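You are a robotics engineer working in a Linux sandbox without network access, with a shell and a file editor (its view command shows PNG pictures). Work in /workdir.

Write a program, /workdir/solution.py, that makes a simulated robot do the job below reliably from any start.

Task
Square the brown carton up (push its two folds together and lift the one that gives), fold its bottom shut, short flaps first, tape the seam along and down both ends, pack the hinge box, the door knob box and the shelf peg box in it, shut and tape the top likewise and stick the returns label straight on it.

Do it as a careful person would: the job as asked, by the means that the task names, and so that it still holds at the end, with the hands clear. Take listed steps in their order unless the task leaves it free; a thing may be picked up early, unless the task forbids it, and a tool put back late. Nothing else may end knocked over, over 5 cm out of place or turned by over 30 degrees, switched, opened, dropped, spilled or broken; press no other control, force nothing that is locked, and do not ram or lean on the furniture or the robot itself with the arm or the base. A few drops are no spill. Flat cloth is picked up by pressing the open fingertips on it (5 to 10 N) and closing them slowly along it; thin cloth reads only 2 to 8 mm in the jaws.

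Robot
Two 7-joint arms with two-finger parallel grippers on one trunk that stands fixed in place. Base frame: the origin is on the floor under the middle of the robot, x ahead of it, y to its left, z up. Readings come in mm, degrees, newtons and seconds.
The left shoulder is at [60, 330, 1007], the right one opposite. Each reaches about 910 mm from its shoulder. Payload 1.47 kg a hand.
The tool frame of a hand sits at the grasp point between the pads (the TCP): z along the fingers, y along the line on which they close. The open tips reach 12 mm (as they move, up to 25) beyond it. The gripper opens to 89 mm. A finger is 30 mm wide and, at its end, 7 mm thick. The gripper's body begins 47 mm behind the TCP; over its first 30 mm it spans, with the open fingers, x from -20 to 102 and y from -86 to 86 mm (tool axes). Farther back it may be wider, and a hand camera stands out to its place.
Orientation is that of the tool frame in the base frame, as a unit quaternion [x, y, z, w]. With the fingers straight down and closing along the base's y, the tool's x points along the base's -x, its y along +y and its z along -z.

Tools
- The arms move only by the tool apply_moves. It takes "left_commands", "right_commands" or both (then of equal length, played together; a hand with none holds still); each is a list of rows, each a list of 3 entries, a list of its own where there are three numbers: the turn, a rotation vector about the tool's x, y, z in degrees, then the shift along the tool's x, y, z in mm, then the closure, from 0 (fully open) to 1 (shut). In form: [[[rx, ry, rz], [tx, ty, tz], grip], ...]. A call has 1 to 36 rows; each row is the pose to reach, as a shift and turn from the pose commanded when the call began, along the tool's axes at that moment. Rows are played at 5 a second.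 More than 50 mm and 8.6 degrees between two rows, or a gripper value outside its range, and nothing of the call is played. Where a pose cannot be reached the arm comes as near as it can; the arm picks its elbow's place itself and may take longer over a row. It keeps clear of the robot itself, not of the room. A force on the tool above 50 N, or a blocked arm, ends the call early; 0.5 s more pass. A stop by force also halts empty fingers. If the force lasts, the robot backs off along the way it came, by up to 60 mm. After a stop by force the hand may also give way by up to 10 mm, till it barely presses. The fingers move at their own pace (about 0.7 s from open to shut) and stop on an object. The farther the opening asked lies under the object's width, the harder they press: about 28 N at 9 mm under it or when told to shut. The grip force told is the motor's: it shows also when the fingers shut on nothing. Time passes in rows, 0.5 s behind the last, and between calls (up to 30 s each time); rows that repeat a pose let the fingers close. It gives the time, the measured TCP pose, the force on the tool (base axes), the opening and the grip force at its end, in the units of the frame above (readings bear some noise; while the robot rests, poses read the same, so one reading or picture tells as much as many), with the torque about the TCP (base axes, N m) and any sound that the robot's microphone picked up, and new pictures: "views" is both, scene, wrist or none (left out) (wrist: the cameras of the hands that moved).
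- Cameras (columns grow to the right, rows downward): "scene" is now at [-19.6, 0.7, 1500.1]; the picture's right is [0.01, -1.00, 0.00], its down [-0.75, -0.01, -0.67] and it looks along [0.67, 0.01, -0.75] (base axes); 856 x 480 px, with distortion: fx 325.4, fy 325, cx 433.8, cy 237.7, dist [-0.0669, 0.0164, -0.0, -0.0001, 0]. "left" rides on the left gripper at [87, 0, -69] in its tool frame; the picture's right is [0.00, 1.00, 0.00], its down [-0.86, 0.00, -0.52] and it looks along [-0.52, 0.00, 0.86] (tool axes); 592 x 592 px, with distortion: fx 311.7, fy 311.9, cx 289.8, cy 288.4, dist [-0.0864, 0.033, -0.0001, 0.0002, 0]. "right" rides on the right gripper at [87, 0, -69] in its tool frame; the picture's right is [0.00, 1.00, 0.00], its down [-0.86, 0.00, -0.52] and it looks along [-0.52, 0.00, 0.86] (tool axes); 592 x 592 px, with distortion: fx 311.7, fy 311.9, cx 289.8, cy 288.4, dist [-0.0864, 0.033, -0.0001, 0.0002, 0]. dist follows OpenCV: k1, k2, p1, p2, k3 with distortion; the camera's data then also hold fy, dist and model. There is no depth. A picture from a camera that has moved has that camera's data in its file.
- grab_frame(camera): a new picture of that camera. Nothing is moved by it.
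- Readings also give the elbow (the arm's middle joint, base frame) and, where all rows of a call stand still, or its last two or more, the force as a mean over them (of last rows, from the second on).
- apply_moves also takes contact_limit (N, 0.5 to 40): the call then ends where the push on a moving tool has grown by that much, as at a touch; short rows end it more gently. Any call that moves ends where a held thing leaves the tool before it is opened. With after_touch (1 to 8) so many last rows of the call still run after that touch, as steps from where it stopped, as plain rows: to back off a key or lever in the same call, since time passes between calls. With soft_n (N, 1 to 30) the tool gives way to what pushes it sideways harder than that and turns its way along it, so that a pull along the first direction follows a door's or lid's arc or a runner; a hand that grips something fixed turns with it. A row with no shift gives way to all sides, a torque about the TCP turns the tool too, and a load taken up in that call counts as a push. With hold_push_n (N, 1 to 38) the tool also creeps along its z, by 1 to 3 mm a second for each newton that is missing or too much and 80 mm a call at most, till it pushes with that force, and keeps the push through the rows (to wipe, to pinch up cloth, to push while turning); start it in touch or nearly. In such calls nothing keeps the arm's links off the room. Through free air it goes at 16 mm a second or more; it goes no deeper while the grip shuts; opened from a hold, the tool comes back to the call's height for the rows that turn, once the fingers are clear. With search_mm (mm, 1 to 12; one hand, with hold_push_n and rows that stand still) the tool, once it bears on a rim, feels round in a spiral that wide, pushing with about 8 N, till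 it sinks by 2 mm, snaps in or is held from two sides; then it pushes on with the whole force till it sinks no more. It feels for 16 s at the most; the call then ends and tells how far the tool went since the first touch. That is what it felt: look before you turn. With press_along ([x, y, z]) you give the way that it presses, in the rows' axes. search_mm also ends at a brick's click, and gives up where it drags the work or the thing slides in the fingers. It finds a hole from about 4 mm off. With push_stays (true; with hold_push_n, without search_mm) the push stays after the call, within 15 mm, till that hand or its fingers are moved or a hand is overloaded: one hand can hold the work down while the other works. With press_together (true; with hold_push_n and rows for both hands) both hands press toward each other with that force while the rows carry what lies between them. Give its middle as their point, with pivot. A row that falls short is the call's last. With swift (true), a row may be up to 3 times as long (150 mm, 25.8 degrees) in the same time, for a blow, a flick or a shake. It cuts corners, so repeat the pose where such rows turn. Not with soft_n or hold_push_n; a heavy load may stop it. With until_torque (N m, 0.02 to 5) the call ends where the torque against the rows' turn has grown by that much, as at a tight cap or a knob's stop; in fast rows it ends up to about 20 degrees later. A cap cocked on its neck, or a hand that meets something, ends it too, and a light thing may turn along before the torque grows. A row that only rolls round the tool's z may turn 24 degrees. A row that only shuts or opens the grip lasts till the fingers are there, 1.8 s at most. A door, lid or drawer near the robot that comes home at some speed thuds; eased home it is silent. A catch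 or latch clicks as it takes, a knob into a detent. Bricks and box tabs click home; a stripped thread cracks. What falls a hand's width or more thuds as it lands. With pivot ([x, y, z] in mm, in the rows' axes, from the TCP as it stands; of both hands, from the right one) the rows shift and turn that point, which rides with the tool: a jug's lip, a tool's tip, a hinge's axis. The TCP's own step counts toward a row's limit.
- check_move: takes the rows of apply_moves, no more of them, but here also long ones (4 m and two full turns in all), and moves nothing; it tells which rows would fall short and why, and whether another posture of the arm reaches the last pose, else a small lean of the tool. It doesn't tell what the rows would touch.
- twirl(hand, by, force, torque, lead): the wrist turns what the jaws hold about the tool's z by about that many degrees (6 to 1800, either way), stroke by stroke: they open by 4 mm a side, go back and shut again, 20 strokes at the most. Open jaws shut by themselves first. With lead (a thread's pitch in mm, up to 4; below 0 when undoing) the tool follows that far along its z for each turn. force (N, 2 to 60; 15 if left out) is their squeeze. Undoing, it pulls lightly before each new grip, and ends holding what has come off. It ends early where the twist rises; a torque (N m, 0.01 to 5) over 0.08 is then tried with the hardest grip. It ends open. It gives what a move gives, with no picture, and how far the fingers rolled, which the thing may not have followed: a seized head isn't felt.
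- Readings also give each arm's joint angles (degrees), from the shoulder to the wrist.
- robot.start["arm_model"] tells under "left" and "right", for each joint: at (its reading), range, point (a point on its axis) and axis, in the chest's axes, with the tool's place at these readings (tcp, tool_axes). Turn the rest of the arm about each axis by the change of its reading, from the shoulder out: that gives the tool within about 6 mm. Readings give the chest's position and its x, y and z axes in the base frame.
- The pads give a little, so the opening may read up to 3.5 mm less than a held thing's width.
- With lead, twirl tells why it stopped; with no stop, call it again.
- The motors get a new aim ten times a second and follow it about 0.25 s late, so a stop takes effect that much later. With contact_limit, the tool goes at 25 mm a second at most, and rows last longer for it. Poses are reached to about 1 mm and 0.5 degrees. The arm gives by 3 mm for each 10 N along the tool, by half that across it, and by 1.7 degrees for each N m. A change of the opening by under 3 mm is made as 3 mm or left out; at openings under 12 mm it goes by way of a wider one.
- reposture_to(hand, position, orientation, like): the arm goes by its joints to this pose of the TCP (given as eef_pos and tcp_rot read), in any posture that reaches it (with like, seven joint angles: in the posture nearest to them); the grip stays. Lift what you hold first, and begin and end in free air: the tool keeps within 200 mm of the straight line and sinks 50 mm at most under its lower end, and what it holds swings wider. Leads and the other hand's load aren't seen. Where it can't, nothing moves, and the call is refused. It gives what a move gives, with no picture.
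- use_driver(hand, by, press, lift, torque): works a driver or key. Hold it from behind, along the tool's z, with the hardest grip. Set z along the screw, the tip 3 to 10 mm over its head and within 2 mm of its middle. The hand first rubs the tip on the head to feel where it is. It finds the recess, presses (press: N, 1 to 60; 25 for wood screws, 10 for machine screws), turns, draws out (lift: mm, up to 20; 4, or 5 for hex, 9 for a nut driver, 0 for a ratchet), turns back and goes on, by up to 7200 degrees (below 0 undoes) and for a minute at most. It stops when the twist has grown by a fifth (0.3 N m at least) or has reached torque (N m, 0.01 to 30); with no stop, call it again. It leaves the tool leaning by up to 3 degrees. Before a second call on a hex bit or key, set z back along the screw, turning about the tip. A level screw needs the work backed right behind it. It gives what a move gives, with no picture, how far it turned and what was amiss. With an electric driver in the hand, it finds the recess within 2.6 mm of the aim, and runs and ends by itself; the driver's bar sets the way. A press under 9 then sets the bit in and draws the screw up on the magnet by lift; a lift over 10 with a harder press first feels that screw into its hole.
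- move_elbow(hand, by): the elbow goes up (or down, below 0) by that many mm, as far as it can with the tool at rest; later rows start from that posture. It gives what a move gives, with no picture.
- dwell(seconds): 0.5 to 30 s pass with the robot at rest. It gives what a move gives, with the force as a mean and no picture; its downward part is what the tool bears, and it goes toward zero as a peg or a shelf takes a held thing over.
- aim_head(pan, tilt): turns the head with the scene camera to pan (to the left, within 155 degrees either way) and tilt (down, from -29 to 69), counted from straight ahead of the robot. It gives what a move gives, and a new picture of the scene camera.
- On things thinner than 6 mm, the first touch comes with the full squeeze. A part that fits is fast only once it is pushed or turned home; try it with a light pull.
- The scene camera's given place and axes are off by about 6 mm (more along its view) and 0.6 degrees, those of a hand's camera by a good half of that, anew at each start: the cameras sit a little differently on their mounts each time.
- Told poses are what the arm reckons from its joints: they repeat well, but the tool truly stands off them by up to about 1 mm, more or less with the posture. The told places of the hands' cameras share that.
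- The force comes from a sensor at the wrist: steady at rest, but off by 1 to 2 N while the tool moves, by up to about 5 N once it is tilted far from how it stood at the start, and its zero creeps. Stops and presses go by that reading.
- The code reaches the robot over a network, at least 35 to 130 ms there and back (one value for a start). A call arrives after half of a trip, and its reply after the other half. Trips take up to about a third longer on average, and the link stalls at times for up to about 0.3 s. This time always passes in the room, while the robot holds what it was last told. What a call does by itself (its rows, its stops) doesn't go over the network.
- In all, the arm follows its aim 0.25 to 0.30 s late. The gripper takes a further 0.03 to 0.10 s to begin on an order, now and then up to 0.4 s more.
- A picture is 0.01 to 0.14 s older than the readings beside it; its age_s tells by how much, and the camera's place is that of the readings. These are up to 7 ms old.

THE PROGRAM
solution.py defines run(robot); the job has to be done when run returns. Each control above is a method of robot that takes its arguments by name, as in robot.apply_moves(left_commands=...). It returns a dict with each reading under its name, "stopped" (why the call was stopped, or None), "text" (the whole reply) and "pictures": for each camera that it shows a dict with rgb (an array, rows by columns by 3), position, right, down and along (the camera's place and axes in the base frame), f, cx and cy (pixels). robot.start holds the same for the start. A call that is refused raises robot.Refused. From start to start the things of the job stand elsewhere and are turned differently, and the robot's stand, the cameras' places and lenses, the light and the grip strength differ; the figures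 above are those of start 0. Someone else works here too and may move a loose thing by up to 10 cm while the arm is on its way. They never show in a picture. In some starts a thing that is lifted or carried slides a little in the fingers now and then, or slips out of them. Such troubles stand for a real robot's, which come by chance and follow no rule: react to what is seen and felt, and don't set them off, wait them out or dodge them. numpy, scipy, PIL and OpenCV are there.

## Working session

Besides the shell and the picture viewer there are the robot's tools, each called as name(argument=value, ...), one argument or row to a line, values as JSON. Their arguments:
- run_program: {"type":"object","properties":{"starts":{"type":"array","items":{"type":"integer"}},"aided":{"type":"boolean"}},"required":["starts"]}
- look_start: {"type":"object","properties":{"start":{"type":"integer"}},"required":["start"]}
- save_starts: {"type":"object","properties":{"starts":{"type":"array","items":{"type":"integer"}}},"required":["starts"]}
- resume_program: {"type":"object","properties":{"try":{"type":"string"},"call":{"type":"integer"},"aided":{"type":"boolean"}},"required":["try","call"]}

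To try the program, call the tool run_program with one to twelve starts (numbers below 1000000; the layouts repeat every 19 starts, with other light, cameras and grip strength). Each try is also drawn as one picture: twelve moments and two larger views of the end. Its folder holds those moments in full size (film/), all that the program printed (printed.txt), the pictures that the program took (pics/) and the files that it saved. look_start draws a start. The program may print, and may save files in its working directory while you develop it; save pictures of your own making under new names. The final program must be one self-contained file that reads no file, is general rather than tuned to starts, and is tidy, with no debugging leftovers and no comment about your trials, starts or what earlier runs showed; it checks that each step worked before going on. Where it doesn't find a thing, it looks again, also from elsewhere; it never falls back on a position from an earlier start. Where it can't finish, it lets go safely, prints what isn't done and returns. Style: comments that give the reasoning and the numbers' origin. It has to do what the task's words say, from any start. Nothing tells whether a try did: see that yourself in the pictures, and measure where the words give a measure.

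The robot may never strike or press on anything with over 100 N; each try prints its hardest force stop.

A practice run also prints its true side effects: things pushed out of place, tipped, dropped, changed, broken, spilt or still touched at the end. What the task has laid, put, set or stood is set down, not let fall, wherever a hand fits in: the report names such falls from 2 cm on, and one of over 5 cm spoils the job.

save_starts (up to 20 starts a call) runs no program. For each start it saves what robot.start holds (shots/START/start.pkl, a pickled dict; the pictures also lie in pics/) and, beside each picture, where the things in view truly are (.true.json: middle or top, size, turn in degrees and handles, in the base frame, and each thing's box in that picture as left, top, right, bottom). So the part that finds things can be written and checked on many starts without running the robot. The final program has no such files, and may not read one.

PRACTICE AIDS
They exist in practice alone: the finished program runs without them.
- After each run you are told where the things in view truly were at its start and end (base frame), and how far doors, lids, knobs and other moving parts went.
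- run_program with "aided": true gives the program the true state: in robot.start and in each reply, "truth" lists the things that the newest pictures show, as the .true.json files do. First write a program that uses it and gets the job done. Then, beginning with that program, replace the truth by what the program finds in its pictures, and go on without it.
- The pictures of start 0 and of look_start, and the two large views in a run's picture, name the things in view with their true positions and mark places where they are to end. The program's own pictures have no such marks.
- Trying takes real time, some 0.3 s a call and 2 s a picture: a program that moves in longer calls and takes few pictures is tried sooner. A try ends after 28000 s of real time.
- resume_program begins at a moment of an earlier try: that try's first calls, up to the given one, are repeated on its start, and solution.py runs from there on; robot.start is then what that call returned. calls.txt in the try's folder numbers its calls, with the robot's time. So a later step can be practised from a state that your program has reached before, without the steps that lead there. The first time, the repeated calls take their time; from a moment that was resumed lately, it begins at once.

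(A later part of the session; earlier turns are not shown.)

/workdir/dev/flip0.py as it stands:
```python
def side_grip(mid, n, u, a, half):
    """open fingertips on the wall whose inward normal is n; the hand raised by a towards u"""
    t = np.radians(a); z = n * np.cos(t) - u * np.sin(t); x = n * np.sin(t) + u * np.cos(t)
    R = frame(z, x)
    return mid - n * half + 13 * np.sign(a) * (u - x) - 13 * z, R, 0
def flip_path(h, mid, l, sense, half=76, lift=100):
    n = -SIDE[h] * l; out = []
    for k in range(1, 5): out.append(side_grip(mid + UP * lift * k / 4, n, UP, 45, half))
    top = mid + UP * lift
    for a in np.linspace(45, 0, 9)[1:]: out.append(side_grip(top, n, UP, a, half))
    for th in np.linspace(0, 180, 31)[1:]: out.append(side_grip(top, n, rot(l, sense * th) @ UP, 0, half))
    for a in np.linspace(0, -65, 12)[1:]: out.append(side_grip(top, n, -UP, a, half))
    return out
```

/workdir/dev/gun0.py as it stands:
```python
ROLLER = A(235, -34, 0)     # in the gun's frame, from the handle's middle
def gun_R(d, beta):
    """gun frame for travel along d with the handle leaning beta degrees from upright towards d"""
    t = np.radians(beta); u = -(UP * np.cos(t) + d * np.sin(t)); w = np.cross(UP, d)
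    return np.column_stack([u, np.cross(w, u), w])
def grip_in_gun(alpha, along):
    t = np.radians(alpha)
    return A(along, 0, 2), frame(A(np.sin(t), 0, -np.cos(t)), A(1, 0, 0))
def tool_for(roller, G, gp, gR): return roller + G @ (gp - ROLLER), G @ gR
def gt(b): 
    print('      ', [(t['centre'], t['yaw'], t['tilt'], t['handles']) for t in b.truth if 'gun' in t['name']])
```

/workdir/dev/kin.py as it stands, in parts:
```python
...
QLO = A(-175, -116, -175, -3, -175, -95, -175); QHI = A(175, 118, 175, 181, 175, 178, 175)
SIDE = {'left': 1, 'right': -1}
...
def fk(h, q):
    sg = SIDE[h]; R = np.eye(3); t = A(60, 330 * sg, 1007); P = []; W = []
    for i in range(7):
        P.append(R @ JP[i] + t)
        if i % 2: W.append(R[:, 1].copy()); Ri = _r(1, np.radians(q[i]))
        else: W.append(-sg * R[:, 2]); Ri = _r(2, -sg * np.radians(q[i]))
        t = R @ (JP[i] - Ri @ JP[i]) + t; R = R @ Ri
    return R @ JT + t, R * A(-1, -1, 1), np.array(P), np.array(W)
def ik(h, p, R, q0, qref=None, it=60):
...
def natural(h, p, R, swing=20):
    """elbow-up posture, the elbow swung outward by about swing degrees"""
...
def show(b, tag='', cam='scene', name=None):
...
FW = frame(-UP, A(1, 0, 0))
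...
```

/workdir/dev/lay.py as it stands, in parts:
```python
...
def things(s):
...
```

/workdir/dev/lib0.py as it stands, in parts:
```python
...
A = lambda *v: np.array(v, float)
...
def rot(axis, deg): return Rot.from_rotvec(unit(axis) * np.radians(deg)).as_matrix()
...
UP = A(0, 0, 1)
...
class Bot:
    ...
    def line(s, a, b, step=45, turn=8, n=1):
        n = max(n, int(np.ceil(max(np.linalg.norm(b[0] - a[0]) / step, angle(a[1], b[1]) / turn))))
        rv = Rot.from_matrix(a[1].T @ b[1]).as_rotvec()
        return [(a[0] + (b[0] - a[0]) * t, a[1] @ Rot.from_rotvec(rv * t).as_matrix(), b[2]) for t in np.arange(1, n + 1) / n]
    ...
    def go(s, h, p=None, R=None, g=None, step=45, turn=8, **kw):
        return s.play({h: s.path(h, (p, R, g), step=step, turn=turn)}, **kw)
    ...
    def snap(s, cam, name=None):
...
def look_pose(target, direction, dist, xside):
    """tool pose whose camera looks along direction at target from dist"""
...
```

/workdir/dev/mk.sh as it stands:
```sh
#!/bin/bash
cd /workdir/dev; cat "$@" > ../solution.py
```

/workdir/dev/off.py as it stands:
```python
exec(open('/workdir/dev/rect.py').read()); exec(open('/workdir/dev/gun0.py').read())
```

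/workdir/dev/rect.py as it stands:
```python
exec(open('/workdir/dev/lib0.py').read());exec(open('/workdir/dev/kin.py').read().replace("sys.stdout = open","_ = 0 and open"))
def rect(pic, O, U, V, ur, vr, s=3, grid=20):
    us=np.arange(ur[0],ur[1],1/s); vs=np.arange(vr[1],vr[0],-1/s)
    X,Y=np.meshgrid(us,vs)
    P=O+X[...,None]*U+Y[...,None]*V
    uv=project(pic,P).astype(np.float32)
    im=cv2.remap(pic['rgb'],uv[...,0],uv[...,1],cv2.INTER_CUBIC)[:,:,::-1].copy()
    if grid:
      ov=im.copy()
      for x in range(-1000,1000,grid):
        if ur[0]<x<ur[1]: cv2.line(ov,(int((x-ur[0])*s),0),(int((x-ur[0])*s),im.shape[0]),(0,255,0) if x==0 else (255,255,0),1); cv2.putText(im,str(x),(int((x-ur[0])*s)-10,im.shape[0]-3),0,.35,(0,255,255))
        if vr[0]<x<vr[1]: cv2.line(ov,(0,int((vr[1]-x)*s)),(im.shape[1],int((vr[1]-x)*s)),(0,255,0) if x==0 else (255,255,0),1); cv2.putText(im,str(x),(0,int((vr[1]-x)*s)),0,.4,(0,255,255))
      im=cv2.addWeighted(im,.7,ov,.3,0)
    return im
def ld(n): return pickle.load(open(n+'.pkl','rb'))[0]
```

View /workdir/v/a.png

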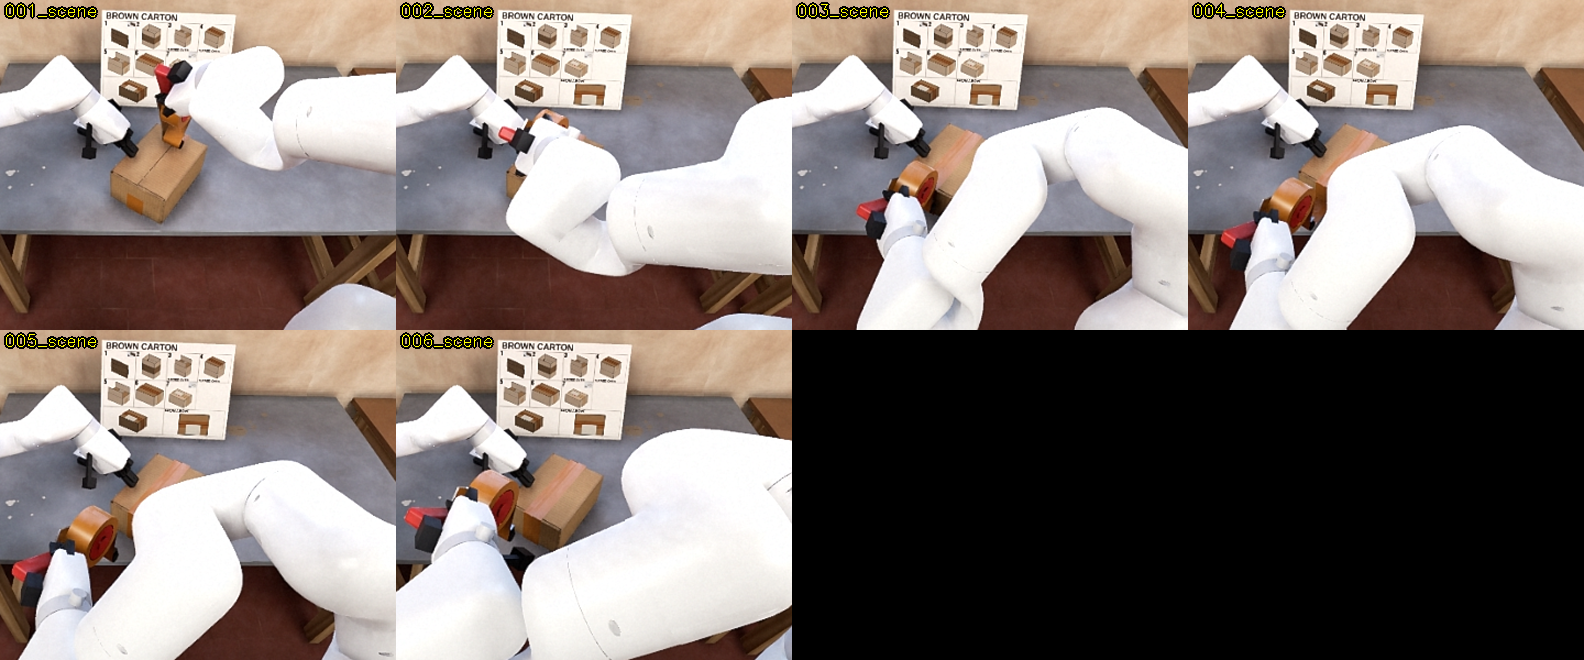

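View /workdir/v/b.png

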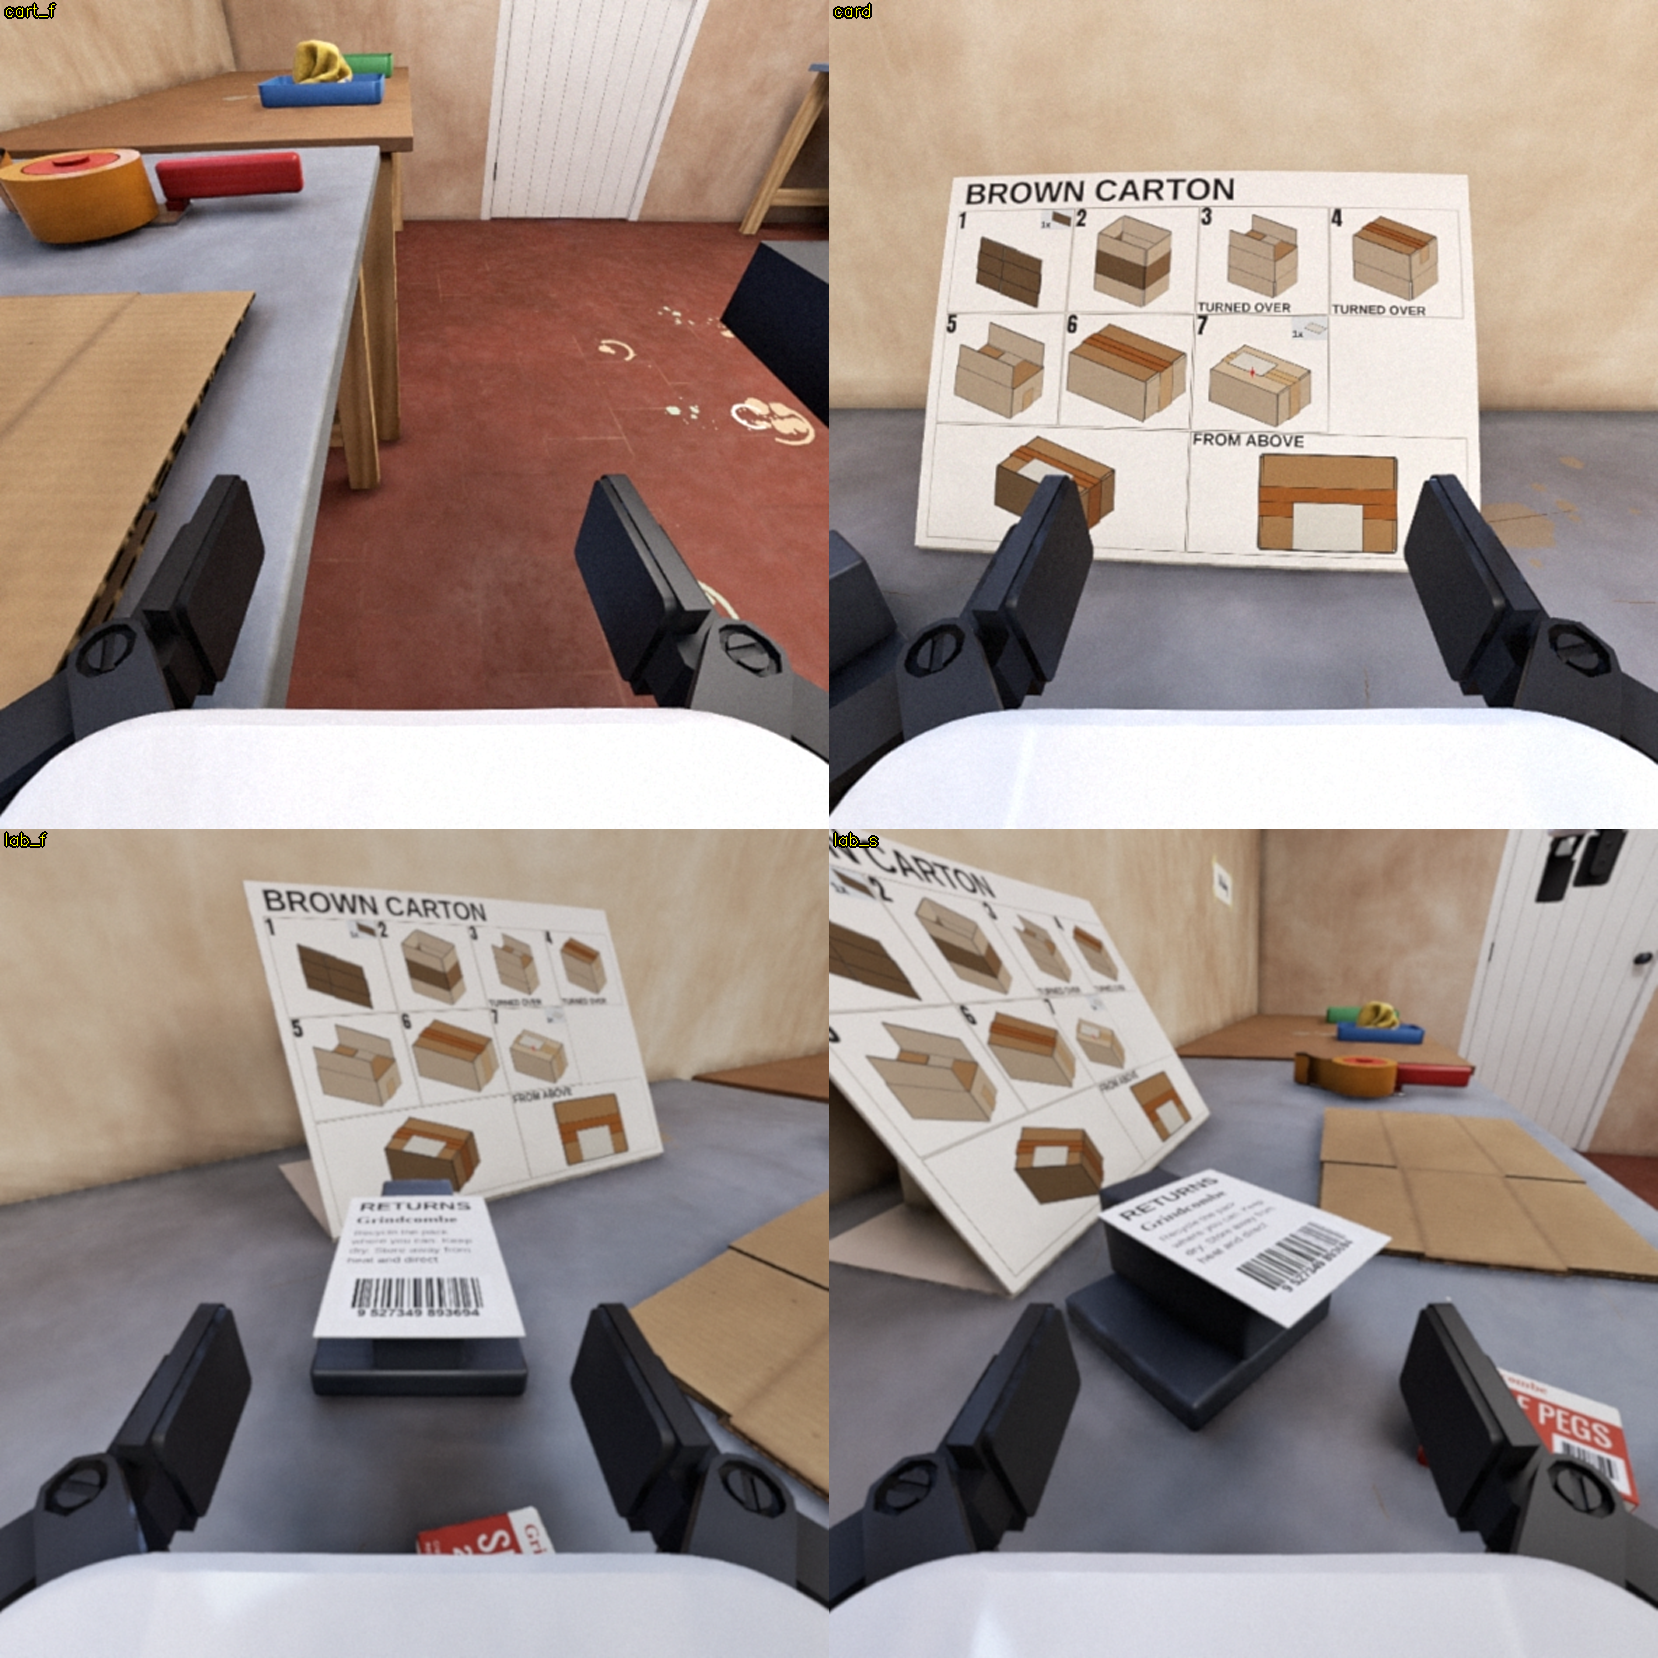

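```bash
cd /workdir; grep -o "^.\{12\}\|heard.*" runs/03[3-9]*/log.txt | grep -B1 heard | cut -c6-90 | tail -40; cd dev; python3 - <<'E'
from lay import things
import numpy as np
for s in range(19):
    T=things(s); L=T['returns label']; a=np.radians(L['yaw']+90); u=np.array([np.cos(a),np.sin(a)]); f=np.array(L['centre'][:2])+25*u
    g=T.get('red tape gun',{}).get('centre'); p=T.get('carton leaflet',{})
    W=np.array([600,-135])
    print(s,'C',T['brown carton']['centre'][:2],T['brown carton']['yaw'],'L',L['centre'][:2],L['yaw']+90,'df',int(np.linalg.norm(f-W)),'G',g and g[:2],'P',p.get('centre'),p.get('size'),[ (T[n]['centre'][:2],int(np.linalg.norm(T[n]['centre'][:2]-W))) for n in('hinge box','door knob box','shelf peg box')])
E
```

```text
038_start0/log.txt:up F [-0.1  
038_start0/log.txt:heard: snap

039_start0/log.txt:start F [-4.
039_start0/log.txt:heard: rip
0 C [629.0, -155.0] -90.0 L [791.0, 58.0] -31.0 df 278 G [662.0, -556.0] P None None [([530.0, 106.0], 250), ([532.0, 223.0], 364), ([667.0, 103.0], 247)]
1 C [684.0, -223.0] -96.0 L [699.0, 101.0] -15.0 df 260 G [662.0, -556.0] P None None [([562.0, 168.0], 305), ([530.0, -119.0], 71), ([670.0, 206.0], 348)]
2 C [592.0, -164.0] -93.0 L [761.0, 106.0] 4.0 df 305 G [662.0, -506.0] P None None [([629.0, 196.0], 332), ([586.0, 69.0], 204), ([535.0, 311.0], 450)]
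3 C [660.0, -213.0] -90.0 L [840.0, 49.0] 4.0 df 323 G None P None None [([632.0, 4.0], 142), ([641.0, 107.0], 245), ([813.0, 167.0], 369)]
4 C [638.0, 4.0] -79.0 L [703.0, 215.0] -2.0 df 371 G [612.0, -456.0] P None None [([469.0, 190.0], 350), ([567.0, 163.0], 299), ([533.0, 310.0], 450)]
5 C [662.0, -134.0] -88.0 L [827.0, 38.0] -24.0 df 298 G [712.0, -606.0] P None None [([612.0, 40.0], 175), ([649.0, 202.0], 340), ([717.0, 99.0], 261)]
6 C [578.0, -105.0] -90.0 L [703.0, 130.0] 0.0 df 294 G [612.0, -506.0] P None None [([466.0, 127.0], 294), ([574.0, 126.0], 262), ([590.0, 293.0], 428)]
7 C [620.0, -138.0] -66.0 L [748.0, 106.0] -5.0 df 294 G [662.0, -556.0] P None None [([517.0, 65.0], 216), ([642.0, 78.0], 217), ([503.0, 158.0], 308)]
8 C [691.0, -185.0] -97.0 L [713.0, 9.0] 21.0 df 204 G [612.0, -656.0] P None None [([585.0, 174.0], 309), ([518.0, -54.0], 115), ([530.0, 48.0], 195)]
9 C [661.0, -178.0] -89.0 L [792.0, 65.0] 10.0 df 297 G [712.0, -556.0] P None None [([748.0, 225.0], 389), ([597.0, 112.0], 247), ([572.0, 270.0], 405)]
10 C [645.0, -277.0] -66.0 L [787.0, -72.0] -1.0 df 221 G [662.0, -656.0] P None None [([531.0, -59.0], 102), ([700.0, -18.0], 153), ([538.0, 71.0], 215)]
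11 C [557.0, -220.0] -84.0 L [709.0, 54.0] 2.0 df 232 G [612.0, -606.0] P None None [([489.0, 16.0], 187), ([589.0, -8.0], 127), ([745.0, -73.0], 157)]
12 C [624.0, -149.0] -87.0 L [764.0, 102.0] -21.0 df 295 G [662.0, -506.0] P None None [([648.0, 111.0], 250), ([533.0, 207.0], 348), ([677.0, 303.0], 444)]
13 C [534.0, -228.0] -65.0 L [723.0, 14.0] 0.0 df 210 G [612.0, -606.0] P None None [([549.0, -6.0], 138), ([715.0, 141.0], 299), ([451.0, 109.0], 285)]
14 C [563.0, -191.0] -92.0 L [786.0, 0.0] 32.0 df 254 G [662.0, -556.0] P None None [([509.0, 104.0], 255), ([624.0, 134.0], 270), ([622.0, 238.0], 373)]
15 C [625.0, -217.0] -87.0 L [660.0, 10.0] 14.0 df 172 G [662.0, -606.0] P None None [([535.0, 29.0], 176), ([569.0, 175.0], 311), ([736.0, 162.0], 326)]
16 C [631.0, -253.0] -83.0 L [830.0, 46.0] 22.0 df 316 G [712.0, -606.0] P None None [([578.0, -36.0], 101), ([679.0, 89.0], 237), ([590.0, 195.0], 330)]
17 C [571.0, -130.0] -94.0 L [703.0, 130.0] 0.0 df 294 G [612.0, -506.0] P None None [([448.0, 158.0], 330), ([541.0, 124.0], 265), ([644.0, 239.0], 376)]
18 C [562.0, -214.0] -14.0 L [694.0, 58.0] -24.0 df 216 G [612.0, -506.0] P None None [([460.0, 155.0], 322), ([577.0, 75.0], 211), ([631.0, 291.0], 427)]
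```

```bash
cd /workdir/dev; tail -6 ../runs/051_start0/calls.txt; cat > e31.py <<'E'
def run(robot):
    b = Bot(robot); b.grip['left'] = 1
    c, yaw = A(601.1, -120.2, 825), -35
    e = rot(UP, yaw) @ A(1, 0, 0); l = np.cross(UP, e); d = -e
    Gm = rot(UP, 10); H = A(573, -589, 749)
    gp, gR = A(35.3, -1.5, .1), grip_in_gun(47, 35)[1]
    at = lambda s, z, beta: (*tool_for(c + e * s + UP * z, gun_R(d, beta), gp, gR), 1)
    p, R = H + Gm @ gp, Gm @ gR
    for w in (at(-100, 60, 45), at(0, 60, 30), at(150, 60, 20), (p + UP * 280, R)):
        b.go('right', *w, step=25, turn=6); print(b.q('right'))
    b.go('right', p + A(0, 0, 30), step=25); b.go('right', p - A(0, 0, 5), step=3, contact_limit=3)
    b.go('right', g=.4); b.go('right', p + A(0, 0, 280), g=.4); show(b)
    b.repost('left', A(450, 250, 1050), FW)
    p, R = look_pose(c + 112 * e - UP * 40, -e * .5 + .9 * l - .7 * UP, 220, UP); print(natural('right', p, R)); b.go('right', p + UP * 100, R, 0); b.go('right', p); b.snap('right'); b.go('right', p + UP * 100 + A(-100, -100, 0))
    p, R = look_pose(c - 112 * e - UP * 30, e - .9 * UP, 220, UP); print(natural('left', p, R)); b.go('left', p + UP * 100, R, 0); b.go('left', p); b.snap('left'); b.go('left', p + UP * 150)
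E
./mk.sh lib0.py kin.py gun0.py flip0.py e31.py
```

```text
432 607.4 s grab_frame
433 609.5 s apply_moves
434 609.6 s grab_frame
435 611.2 s apply_moves
436 618.6 s apply_moves
437 619.4 s apply_moves
```

resume_program(
  try="051_start0",
  call=435,
  aided=true,
)

```text
start 0: the program ran to its end; ended at 628 s after 5 calls; force stops 0; side effects: returns gun is still touched; picture: runs/052_start0/film.png
truly, at the start (base frame, mm): brown carton middle [629.0, -155.0, 722.0], turned -90.0 degrees; hinge box middle [530.0, 106.0, 738.0], turned -142.0 degrees; brown carton inside top [584.0, -155.0, 798.0], turned -90.0 degrees; door knob box middle [532.0, 223.0, 739.0], turned 119.0 degrees; shelf peg box middle [667.0, 103.0, 735.0], turned 161.0 degrees; returns label middle [791.0, 58.0, 795.0], turned -121.0 degrees; brown carton back bottom flap middle [539.0, -305.0, 731.0], turned to 0.0 degrees (shut 90.0, open 0.0); brown carton front bottom flap middle [540.0, -155.0, 722.0], turned to 0.0 degrees (shut 90.0, open 0.0); brown carton left bottom flap middle [544.0, -120.0, 728.0], turned to 0.0 degrees (shut 90.0, open 0.0); brown carton back wall middle [628.0, -305.0, 731.0], turned to 178.0 degrees (shut 90.0, open 0.0); brown carton left wall middle [629.0, -120.0, 728.0], turned to 2.0 degrees (shut 90.0, open 0.0)
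truly, at the end (base frame, mm): brown carton middle [557.0, -184.0, 772.0], turned 144.0 degrees; shelf peg box middle [604.0, -118.0, 777.0], turned 56.0 degrees; returns label middle [791.0, 58.0, 795.0], turned -121.0 degrees; red tape gun middle [662.0, -556.0, 1027.0], turned 9.0 degrees; brown carton right top flap middle [541.0, -78.0, 819.0], turned to 90.0 degrees (shut 90.0, open 0.0); brown carton back top flap middle [622.0, -89.0, 823.0], turned to 90.3 degrees (shut 90.0, open 0.0); brown carton right wall middle [510.0, -56.0, 772.0], turned to 89.0 degrees (shut 90.0, open 0.0); brown carton back wall middle [645.0, -58.0, 772.0], turned to 91.0 degrees (shut 90.0, open 0.0); brown carton front top flap middle [579.0, -153.0, 823.0], turned to 90.3 degrees (shut 90.0, open 0.0); brown carton left top flap middle [661.0, -164.0, 819.0], turned to 90.0 degrees (shut 90.0, open 0.0); brown carton left wall middle [692.0, -186.0, 772.0], turned to 89.0 degrees (shut 90.0, open 0.0); label feeder middle [813.0, 45.0, 757.0], turned -121.0 degrees
truly, parts that move: brown carton back bottom flap turns from 90 (shut) to 0 (open) degrees: 0 at the start, 0 to 0 on the way, 0 at the end; brown carton front bottom flap turns from 90 (shut) to 0 (open) degrees: 0 at the start, 0 to 0 on the way, 0 at the end; brown carton left bottom flap turns from 90 (shut) to 0 (open) degrees: 0 at the start, 0 to 0 on the way, 0 at the end; brown carton back wall turns from 90 (shut) to 0 (open) degrees: 178 at the start, 91 to 178 on the way, 91 at the end; brown carton left wall turns from 90 (shut) to 0 (open) degrees: 2 at the start, 2 to 89 on the way, 89 at the end; brown carton back top flap turns from 90 (shut) to 0 (open) degrees: 90.3 at the start, 90.3 to 90.3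 on the way, 90.3 at the end; brown carton front top flap turns from 90 (shut) to 0 (open) degrees: 90.3 at the start, 90.3 to 90.3 on the way, 90.3 at the end; brown carton right top flap turns from 90 (shut) to 0 (open) degrees: 90 at the start, 90 to 90 on the way, 90 at the end
```

```bash
cd /workdir/dev; ./L 170; ./M 2 1.2 "" "0*t.png"
```

```text
runs/052_start0
[ 21.3  -4.2  46.9 131.   98.8 -39.4  58.1]
[ 25.6  -0.5   3.6 105.2 174.8 -24.9 -33.8]
[150.8 -52.9 -92.6  63.1 122.6 -57.3 -25.2]
[ 106.3  -85.8  -56.5   86.8   88.2  -77.  -174.6]
SHORT right [ -3.3   1.4 247.4] 0.9854561817385392 [ 106.4  -85.7  -56.5   86.7   88.3  -77.  -174.6] time_s: 628.1
left_eef_pos: [555.1, 20.9, 957.6]
left_tcp_rot: [0.246, 0.897, -0.368, -0.019]
left_ft_force: [-0.9, 0.8, -0.1]
left_moment: [-0.09, -0.1, 0.11]
left_width: 0.0
left_grasp_force: 22.6
left_joint angles: [-41.4, 66.3, 87.1, 98.9, -28.3, 60.5, -167.6]
left_elbow: [297.0, 469.0, 1121.9]
ls: cannot access '0*t.png': No such file or directory
```

View /workdir/v/a.png

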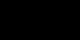

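```bash
cd /workdir/dev; cat > /tmp/c.py <<'E'
exec(open('/workdir/dev/off.py').read())
def step(h,q,p,R,lam,L,W,kn,qn,it=4):
    for k in range(it):
        pc,Rc,P,Ax=fk(h,q)
        e=np.r_[(p-pc)/L,Rot.from_matrix(R@Rc.T).as_rotvec()]
        J=np.vstack([np.cross(Ax,pc-P).T/L,Ax.T])
        Ji=(W[:,None]*J.T)@np.linalg.inv(J@(W[:,None]*J.T)+lam*np.eye(6))
        dq=np.degrees(Ji@e)+kn*(np.eye(7)-Ji@J)@(qn-q)
        q=np.clip(q+dq,QLO,QHI)
    return q
class B: line=Bot.line
c,yaw=A(601.1,-120.2,825),-35
e=rot(UP,yaw)@A(1,0,0); l=np.cross(UP,e); d=-e
gp,gR=A(35.3,-1.5,.1),grip_in_gun(47,35)[1]
at=lambda s,z,beta:(*tool_for(c+e*s+UP*z,gun_R(d,beta),gp,gR),1)
D=[((140,-55,8),[-30.9,26.4,42.7,104.4,25.9,24.,104.6]),((116,-55,8),[-32.2,22.9,45.2,109.7,28.9,20.2,102.7]),((116,-3,8),[-32.2,18.,44.1,106.1,28.6,27.5,106.5]),((113,3,16),[-33.2,11.,47.8,114.7,34.,18.8,101.]),
((50,3,25),[-29.4,-4.7,54.8,129.5,56.2,6.3,88.1]),((0,4,30),[-24.9,-12.5,60.7,135.8,69.5,-1.1,83]),((-50,4,40),[-8.9,-6.7,64.5,140.8,76,-26.5,79.8]),((-100,4,45),[-0.1,7.8,71.4,139.1,79.2,-50.8,76.3]),((-114,4,48),[8.9,16.1,68.,138.1,76.9,-62.6,76.5]),((-131,-6,52.7),[20.7,26.2,61.7,136.8,73.3,-74.6,79.4]),((-122,-55,52),[23.3,33.3,55.8,139.2,65.3,-77.5,86.8]),((-200,-40,52),[40.8,32.7,50.4,131.4,76.7,-79.9,85.1]),((-235,0,52),[46.5,28.5,50.5,125.,85.,-79.7,78.]),((-235,80,45),[34.3,10.,57.4,117.7,102.3,-65.5,58.9]),((-100,60,45),[21.3,-4.2,46.9,131.,98.8,-39.4,58.1]),((0,60,30),[25.6,-0.5,3.6,105.2,174.8,-24.9,-33.8])]
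for (w0,q0),(w1,q1) in zip(D,D[1:]):
    q=A(*q0)
    for p,R,g in B().line(at(*w0),at(*w1),8,2): q=step('right',q,p,R,1e-4,300,np.ones(7),0,q)
    pc,Rc,P,Ax=fk('right',A(*q1)); J=np.vstack([np.cross(Ax,pc-P).T/300,Ax.T]); n=np.linalg.svd(J)[2][-1]; n*=np.sign(n[2])
    print(w1,q,A(*q1)-q,'null',(n*10).round(0),'sv',np.linalg.svd(J)[1][-1].round(2),'elbow',P[3].round(0))
E
python3 /tmp/c.py
```

```text
(116, -55, 8) [-32.8  23.4  45.7 109.1  29.1  22.1 103.1] [ 0.6 -0.5 -0.5  0.6 -0.2 -1.9 -0.4] null [-5.  2.  5.  0. -6. -1.  4.] sv 0.25 elbow [ 205. -377. 1263.]
(116, -3, 8) [-33.   18.6  45.  105.5  28.4  29.2 107.1] [ 0.8 -0.6 -0.9  0.6  0.2 -1.7 -0.6] null [-5.  2.  6.  0. -4. -1.  3.] sv 0.26 elbow [ 186. -366. 1274.]
(113, 3, 16) [-33.7  11.1  48.4 114.8  34.1  19.7 101.3] [ 0.5 -0.1 -0.6 -0.1 -0.1 -0.9 -0.3] null [-6.  1.  6.  0. -4. -1.  2.] sv 0.2 elbow [ 157. -347. 1288.]
(50, 3, 25) [-31.1  -4.3  56.2 129.6  57.5   7.8  87.4] [ 1.7 -0.4 -1.4 -0.1 -1.3 -1.5  0.7] null [-7. -1.  7. -0.  2.  1. -2.] sv 0.12 elbow [  86. -296. 1301.]
(0, 4, 30) [-21.6 -11.6  57.  136.4  68.2  -0.   84.1] [-3.3 -0.9  3.7 -0.6  1.3 -1.1 -1.1] null [-5. -2.  5. -1.  5.  2. -4.] sv 0.09 elbow [  45. -272. 1299.]
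(-50, 4, 40) [ -5.8  -6.5  61.  141.1  76.3 -25.1  80.2] [-3.1 -0.2  3.5 -0.3 -0.3 -1.4 -0.4] null [-7. -2.  6.  0. -1.  2.  2.] sv 0.09 elbow [  56. -281. 1301.]
(-100, 4, 45) [ -2.    7.3  72.9 139.6  79.5 -48.9  77.2] [ 1.9  0.5 -1.5 -0.5 -0.3 -1.9 -0.9] null [-6.  3.  7. -0. -1. -3. -1.] sv 0.16 elbow [ 116. -280. 1295.]
(-114, 4, 48) [  7.1  15.2  69.5 138.6  77.4 -60.4  77.3] [ 1.8  0.9 -1.5 -0.5 -0.5 -2.2 -0.8] null [-5.  4.  6. -0. -1. -4. -1.] sv 0.22 elbow [ 151. -266. 1283.]
(-131, -6, 52.7) [ 20.2  26.1  62.3 137.2  73.2 -74.7  79.4] [ 0.5  0.1 -0.6 -0.4  0.1  0.1  0. ] null [-5.  4.  6. -0. -2. -4. -2.] sv 0.3 elbow [ 186. -233. 1259.]
(-122, -55, 52) [ 23.2  33.6  55.8 139.5  65.  -78.3  86.4] [ 0.1 -0.3  0.  -0.3  0.3  0.8  0.4] null [-5.  4.  6. -1. -2. -4. -2.] sv 0.34 elbow [ 213. -217. 1236.]
(-200, -40, 52) [ 35.   37.5  57.6 131.3  74.  -85.3  83.3] [ 5.8 -4.8 -7.2  0.1  2.7  5.4  1.8] null [-5.  4.  6. -0. -2. -4. -1.] sv 0.38 elbow [ 175. -178. 1235.]
(-235, 0, 52) [ 43.6  30.3  54.2 125.3  83.7 -81.7  77.8] [ 2.9 -1.8 -3.7 -0.3  1.3  2.   0.2] null [-5.  3.  6. -0. -2. -4. -0.] sv 0.36 elbow [ 147. -179. 1249.]
(-235, 80, 45) [ 33.3   9.9  58.5 118.  102.4 -65.4  59.1] [ 1.   0.1 -1.1 -0.3 -0.1 -0.1 -0.2] null [-6.  2.  7.  0. -1. -2.  1.] sv 0.27 elbow [ 100. -249. 1291.]
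(-100, 60, 45) [ 20.8  -4.3  47.4 131.3  98.6 -39.4  58.1] [ 0.5  0.1 -0.5 -0.3  0.2  0.  -0. ] null [-7. -1.  7. -0.  1.  1. -0.] sv 0.18 elbow [  59. -289. 1302.]
(0, 60, 30) [ 25.7  -0.5   2.8 105.1 175.  -24.8 -36.5] [-0.1  0.   0.8  0.1 -0.2 -0.1  2.7] null [-7. -0.  7. -0.  0.  0. -0.] sv 0.11 elbow [ 104. -305. 1300.]
```

```bash
cd /workdir/dev; cat >> off.py <<'E'
class _B: line=Bot.line
def follow(h,q,way,step=25,turn=5):
    q=np.array(q,float); cur=(*fk(h,q)[:2],0); sv=9; mg=999; err=0; Q=[]; el=[]
    for w in way:
        w=(w[0],w[1],0)
        for p,R,g in _B().line(cur,w,step,turn):
            for k in range(3):
                pc,Rc,P,Ax=fk(h,q)
                e=np.r_[(p-pc)/300,Rot.from_matrix(R@Rc.T).as_rotvec()]
                J=np.vstack([np.cross(Ax,pc-P).T/300,Ax.T])
                q=np.clip(q+np.clip(np.degrees(J.T@np.linalg.solve(J@J.T+1e-4*np.eye(6),e)),-20,20),QLO,QHI)
            err=max(err,np.abs(e).max()*300); sv=min(sv,np.linalg.svd(J)[1][-1]); mg=min(mg,(q-QLO).min(),(QHI-q).min()); el.append(P[3])
        cur=w; Q.append(q)
    return np.array(Q),sv,mg,err,np.array(el)
def swung(h,p,R,sw,q=None):
    q=natural(h,p,R)[0] if q is None else q
    for k in range(abs(sw)//2):
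        pc,Rc,P,Ax=fk(h,q); J=np.vstack([np.cross(Ax,pc-P).T/300,Ax.T]); n=np.linalg.svd(J)[2][-1]
        v=sum(n[i]*np.cross(Ax[i]*1,P[3]-P[i]) for i in range(3)); n=n*np.sign(v[1]*SIDE[h]-v[2])*np.sign(sw)
        q=ik(h,p,R,q+n*2/np.linalg.norm(v)*300)[0]
    return q
E
cat > /tmp/c.py <<'E'
exec(open('/workdir/dev/off.py').read())
gp,gR=A(35.3,0,0),grip_in_gun(47,35)[1]
Gm=rot(UP,10); H=A(573,-589,749); p0,R0=H+Gm@gp,Gm@gR
for sw in (-30,-10,0,10,20,40,60):
  q0=swung('right',p0,R0,sw); print('sw',sw,q0,fk('right',q0)[2][3])
  for c,yaw in ((A(600,-120,825),-35),(A(600,-120,899),-35),(A(590,-200,825),-35),(A(590,-200,899),-35)):
    e=rot(UP,yaw)@A(1,0,0); d=-e
    at=lambda s,z,beta:tool_for(c+e*s+UP*z,gun_R(d,beta),gp,gR)
    way=[(p0+UP*280,R0)]+[at(*w) for w in ((190,90,30),(150,20,15),(140,-45,8),(116,-45,8),(116,-3,8),(90,3,20),(50,3,25),(0,4,30),(-50,4,40),(-114,4,48),(-131,-10,52),(-122,-45,52),(-235,0,52),(-235,80,45))]
    Q,sv,mg,err,el=follow('right',q0,way); print('   ',c,round(sv,2),int(mg),round(err,1),Q[3],Q[8],Q[-3],'el y',int(el[:,1].max()),'z',int(el[:,2].min()))
E
python3 /tmp/c.py
```

```text
sw -30 [-25.8  54.4 -23.  102.9 -72.9 -51.3  40.7] [ 290.8 -464.5 1138.3]
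    [ 600. -120.  825.] 0.04 0 379.8 [ 18.   60.7 -59.8  49.3 -88.9 -76.2 175. ] [ 104.3   31.8 -102.9  125.   -90.8  -39.   175. ] [150.9  53.6 -87.7 156.3  10.1 -14.7 175. ] el y -168 z 1126
    [ 600. -120.  899.] 0.06 0 646.4 [  77.9   67.3 -110.5  158.9 -175.    94.8   85.5] [  25.8  118.  -175.   142.9 -175.   135.6  141.2] [ -20.   115.4 -175.   181.  -134.6  163.4  175. ] el y -32 z 913
    [ 590. -200.  825.] 0.09 0 347.5 [ 11.   59.6 -58.5  52.8 -89.  -80.4 175. ] [ 103.3   29.1 -112.2  133.1  -88.9  -45.6  175. ] [158.5  51.4 -97.4 170.8   4.1 -23.3 175. ] el y -189 z 1127
    [ 590. -200.  899.] 0.0 0 494.2 [ 11.1  57.2 -65.7  46.6 -92.6 -83.9 175. ] [  90.8   47.6 -117.1  120.2  -90.2  -69.2  175. ] [ 151.7   67.8 -125.7  155.1  -86.5  -29.9  175. ] el y -39 z 934
sw -10 [-55.1  51.6  12.  105.5 -84.2 -30.   30.9] [ 218.6 -538.2 1148.9]
    [ 600. -120.  825.] 0.04 0 379.8 [ 18.   60.7 -59.8  49.3 -88.9 -76.2 175. ] [ 104.3   31.8 -102.9  125.   -90.8  -39.   175. ] [150.9  53.6 -87.7 156.3  10.1 -14.7 175. ] el y -168 z 1126
    [ 600. -120.  899.] 0.06 0 646.4 [  77.9   67.3 -110.5  158.9 -175.    94.8   85.5] [  25.8  118.  -175.   142.9 -175.   135.6  141.2] [ -20.   115.4 -175.   181.  -134.6  163.4  175. ] el y -32 z 913
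    [ 590. -200.  825.] 0.09 0 347.5 [ 11.   59.6 -58.5  52.8 -89.  -80.4 175. ] [ 103.3   29.1 -112.2  133.1  -88.9  -45.6  175. ] [158.5  51.4 -97.4 170.8   4.1 -23.3 175. ] el y -189 z 1127
    [ 590. -200.  899.] 0.0 0 494.1 [ 10.2  57.5 -65.4  43.9 -92.5 -84.1 175. ] [  90.8   47.6 -117.1  120.2  -90.2  -69.2  175. ] [ 151.7   67.8 -125.7  155.1  -86.5  -29.9  175. ] el y -39 z 934
sw 0 [-68.7  55.5  28.1 106.  -91.4 -19.3  29. ] [ 180.3 -570.3 1134.9]
    [ 600. -120.  825.] 0.04 0 379.8 [ 18.   60.7 -59.8  49.3 -88.9 -76.2 175. ] [ 104.3   31.8 -102.9  125.   -90.8  -39.   175. ] [150.9  53.6 -87.7 156.3  10.1 -14.7 175. ] el y -168 z 1126
    [ 600. -120.  899.] 0.06 0 646.4 [  77.9   67.3 -110.5  158.9 -175.    94.8   85.5] [  25.8  118.  -175.   142.9 -175.   135.6  141.2] [ -20.   115.4 -175.   181.  -134.6  163.4  175. ] el y -32 z 913
    [ 590. -200.  825.] 0.08 0 347.5 [ 11.   59.6 -58.5  52.8 -89.  -80.4 175. ] [ 103.3   29.1 -112.2  133.1  -88.9  -45.6  175. ] [158.5  51.4 -97.4 170.8   4.1 -23.3 175. ] el y -189 z 1127
    [ 590. -200.  899.] 0.0 0 1065.3 [ 10.   57.6 -65.3  43.5 -92.5 -84.2 175. ] [-175.   118.   -62.6   -3.   -93.6  -95.   175. ] [-175.    43.4  -65.6   -3.  -104.   -95.   175. ] el y -290 z 836
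sw 10 [ -74.6   62.1   43.9   92.5 -158.8  -13.3   92.4] [ 168.6 -587.1 1110.5]
    [ 600. -120.  825.] 0.04 0 379.8 [ 18.   60.7 -59.8  49.3 -88.9 -76.2 175. ] [ 104.3   31.8 -102.9  125.   -90.8  -39.   175. ] [150.9  53.6 -87.7 156.3  10.1 -14.7 175. ] el y -168 z 1126
    [ 600. -120.  899.] 0.06 0 646.4 [  77.9   67.3 -110.5  159.  -175.    94.8   85.5] [  25.8  118.  -175.   142.9 -175.   135.6  141.2] [ -20.   115.4 -175.   181.  -134.6  163.4  175. ] el y -32 z 913
    [ 590. -200.  825.] 0.09 0 347.5 [ 11.   59.6 -58.5  52.8 -89.  -80.4 175. ] [ 103.3   29.1 -112.2  133.1  -88.9  -45.6  175. ] [158.5  51.4 -97.4 170.8   4.1 -23.3 175. ] el y -189 z 1127
    [ 590. -200.  899.] 0.0 0 1113.5 [  9.4  57.9 -65.1  41.9 -92.4 -84.4 175. ] [-175.    30.9  -74.1   -3.  -115.   -95.   175. ] [-28.3 -67.9  54.4 155.1 -86.5 -30.  175. ] el y -33 z 842
sw 20 [ -74.9   62.7   47.2   91.5 -173.   -13.3  106.5] [ 169.3 -587.1 1109.7]
    [ 600. -120.  825.] 0.04 0 379.8 [ 18.   60.7 -59.8  49.3 -88.9 -76.2 175. ] [ 104.3   31.8 -102.9  125.   -90.8  -39.   175. ] [150.9  53.6 -87.7 156.3  10.1 -14.7 175. ] el y -168 z 1126
    [ 600. -120.  899.] 0.06 0 646.4 [  77.9   67.3 -110.5  159.  -175.    94.8   85.5] [  25.8  118.  -175.   142.9 -175.   135.6  141.2] [ -20.   115.4 -175.   181.  -134.6  163.4  175. ] el y -32 z 913
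    [ 590. -200.  825.] 0.09 0 347.5 [ 11.   59.6 -58.5  52.8 -89.  -80.4 175. ] [ 103.3   29.1 -112.2  133.1  -88.9  -45.6  175. ] [158.5  51.4 -97.4 170.8   4.1 -23.3 175. ] el y -189 z 1126
    [ 590. -200.  899.] 0.0 0 1125.7 [  9.3  58.  -65.   41.7 -92.4 -84.4 175. ] [-175.   -25.1  -14.2   17.   -55.   -95.   175. ] [-134.8   14.5 -175.    -3.  -175.   -95.   175. ] el y -46 z 823
sw 40 [ -74.9   62.7   47.2   91.5 -173.   -13.3  106.5] [ 169.3 -587.1 1109.7]
    [ 600. -120.  825.] 0.04 0 379.8 [ 18.   60.7 -59.8  49.3 -88.9 -76.2 175. ] [ 104.3   31.8 -102.9  125.   -90.8  -39.   175. ] [150.9  53.6 -87.7 156.3  10.1 -14.7 175. ] el y -168 z 1126
    [ 600. -120.  899.] 0.06 0 646.4 [  77.9   67.3 -110.5  159.  -175.    94.8   85.5] [  25.8  118.  -175.   142.9 -175.   135.6  141.2] [ -20.   115.4 -175.   181.  -134.6  163.4  175. ] el y -32 z 913
    [ 590. -200.  825.] 0.09 0 347.5 [ 11.   59.6 -58.5  52.8 -89.  -80.4 175. ] [ 103.3   29.1 -112.2  133.1  -88.9  -45.6  175. ] [158.5  51.4 -97.4 170.8   4.1 -23.3 175. ] el y -189 z 1126
    [ 590. -200.  899.] 0.0 0 1125.7 [  9.3  58.  -65.   41.7 -92.4 -84.4 175. ] [-175.   -25.1  -14.2   17.   -55.   -95.   175. ] [-134.8   14.4 -175.    -3.  -175.   -95.   175. ] el y -46 z 823
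sw 60 [ -74.9   62.7   47.2   91.5 -173.   -13.3  106.5] [ 169.3 -587.1 1109.7]
    [ 600. -120.  825.] 0.04 0 379.8 [ 18.   60.7 -59.8  49.3 -88.9 -76.2 175. ] [ 104.3   31.8 -102.9  125.   -90.8  -39.   175. ] [150.9  53.6 -87.7 156.3  10.1 -14.7 175. ] el y -168 z 1126
    [ 600. -120.  899.] 0.06 0 646.4 [  77.9   67.3 -110.5  159.  -175.    94.8   85.5] [  25.8  118.  -175.   142.9 -175.   135.6  141.2] [ -20.   115.4 -175.   181.  -134.6  163.4  175. ] el y -32 z 913
    [ 590. -200.  825.] 0.09 0 347.5 [ 11.   59.6 -58.5  52.8 -89.  -80.4 175. ] [ 103.3   29.1 -112.2  133.1  -88.9  -45.6  175. ] [158.5  51.4 -97.4 170.8   4.1 -23.3 175. ] el y -189 z 1126
    [ 590. -200.  899.] 0.0 0 1125.7 [  9.3  58.  -65.   41.7 -92.4 -84.4 175. ] [-175.   -25.1  -14.2   17.   -55.   -95.   175. ] [-134.8   14.4 -175.    -3.  -175.   -95.   175. ] el y -47 z 823
```

```bash
cd /workdir/dev; python3 - <<'E'
import pickle,glob
s=pickle.load(open('/workdir/shots/0/start.pkl','rb'))
print([k for k in s]); print(s['arm_model']['right']); print({k:v for k,v in s['pictures']['left'].items() if k!='rgb'})
for i in range(19):
    s=pickle.load(open(f'/workdir/shots/{i}/start.pkl','rb')); print(s['chest position'],s['left_eef_pos'],s['right_eef_pos'],s['head pan, tilt'])
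E
```

```text
['stopped', 'text', 'time_s', 'left_eef_pos', 'left_tcp_rot', 'left_ft_force', 'left_moment', 'left_width', 'left_grasp_force', 'left_joint angles', 'left_elbow', 'right_eef_pos', 'right_tcp_rot', 'right_ft_force', 'right_moment', 'right_width', 'right_grasp_force', 'right_joint angles', 'right_elbow', 'chest position', 'chest axes', 'head pan, tilt', 'pictures', 'arm_model']
{'at': [77.35, -37.15, -45.33, 125.12, -25.58, 83.4, -138.45], 'range': [[-175.0, 175.0], [-116.0, 118.0], [-175.0, 175.0], [-3.0, 181.0], [-175.0, 175.0], [-95.0, 178.0], [-175.0, 175.0]], 'point': [[60.0, -330.0, 0.0], [60.0, -330.0, 0.0], [21.3, -502.7, 233.5], [64.1, -482.1, 255.8], [347.0, -276.4, 287.2], [347.0, -276.4, 287.2], [404.1, -225.7, 190.4]], 'axis': [[0.0, 0.0, 1.0], [-0.9757, 0.2189, 0.0], [-0.1322, -0.5893, 0.797], [-0.5619, 0.707, 0.4295], [0.7439, 0.6589, -0.1113], [-0.663, 0.7486, 0.0004], [0.0025, 0.0027, -1.0]], 'slides': [False, False, False, False, False, False, False], 'tcp': [404.5, -225.3, 40.6], 'tool_axes': [[-1.0, 0.0004, -0.0025], [0.0004, 1.0, 0.0027], [0.0025, 0.0027, -1.0]]}
{'position': array([ 359.9,  119.8, 1072.9]), 'right': array([-0.0018,  1.    ,  0.0014]), 'down': array([8.563e-01, 8.000e-04, 5.164e-01]), 'along': array([ 0.5164,  0.0021, -0.8563]), 'f': 311.7, 'cx': 289.8, 'cy': 288.4, 'fy': 311.9, 'dist': array([-0.0864,  0.033 , -0.0001,  0.0002,  0.    ]), 'model': 'radial', 'age_s': 0.041}
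[-0.1, -0.1, 1007.0] [446.8, 120.2, 1004.5] [404.5, -225.4, 1047.6] [0.5, 48.3]
[0.0, 0.1, 1007.0] [433.5, 162.6, 1021.9] [387.5, -253.4, 1065.6] [-8.8, 49.9]
[0.2, 0.2, 1007.0] [441.3, 137.9, 1050.5] [434.2, -159.8, 1005.8] [5.6, 49.3]
[-0.1, -0.0, 1006.9] [453.1, 94.6, 994.1] [410.8, -212.7, 1064.9] [-0.7, 45.6]
[0.1, 0.1, 1007.0] [456.6, 276.4, 1024.9] [515.5, -131.0, 955.8] [10.4, 50.5]
[-0.1, 0.0, 1007.1] [437.7, 150.7, 1007.8] [499.7, -264.3, 1016.5] [3.1, 46.6]
[-0.0, 0.1, 1007.0] [468.3, 257.4, 960.9] [437.6, -151.4, 1042.9] [4.4, 51.0]
[-0.0, -0.1, 1007.0] [427.4, 175.6, 1057.6] [467.5, -185.8, 992.3] [-9.0, 51.5]
[0.1, -0.2, 1007.0] [385.4, 69.0, 1063.3] [394.1, -243.2, 1065.4] [-0.7, 49.1]
[-0.1, -0.1, 1007.1] [450.8, 667.5, 995.4] [560.3, -220.8, 967.1] [1.4, 46.3]
[0.2, 0.0, 1007.1] [462.2, 24.3, 1035.8] [424.0, -324.0, 1046.9] [-28.4, 50.9]
[0.0, 0.0, 1006.9] [387.4, 53.9, 1065.1] [409.2, -343.1, 1044.5] [-11.8, 50.9]
[-0.0, -0.1, 1007.1] [439.4, 229.7, 1006.6] [424.0, -186.5, 1060.5] [-0.5, 49.3]
[0.1, -0.1, 1007.0] [526.9, 140.7, 970.9] [489.3, -284.7, 1010.8] [-15.6, 55.5]
[-0.1, 0.0, 1006.9] [564.3, 218.6, 969.8] [497.9, -297.4, 981.1] [-8.2, 51.9]
[0.0, 0.0, 1007.2] [443.5, 131.0, 1023.5] [468.0, -246.7, 1010.2] [-5.7, 50.0]
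[-0.2, -0.0, 1007.0] [452.6, 96.1, 992.4] [413.3, -295.6, 1057.2] [-0.8, 47.9]
[-0.1, -0.0, 1006.9] [460.9, 170.6, 973.6] [434.0, -160.6, 1008.0] [3.9, 51.4]
[-0.0, 0.2, 1007.0] [504.4, 94.9, 961.2] [482.8, -289.5, 1017.5] [3.4, 51.8]
```

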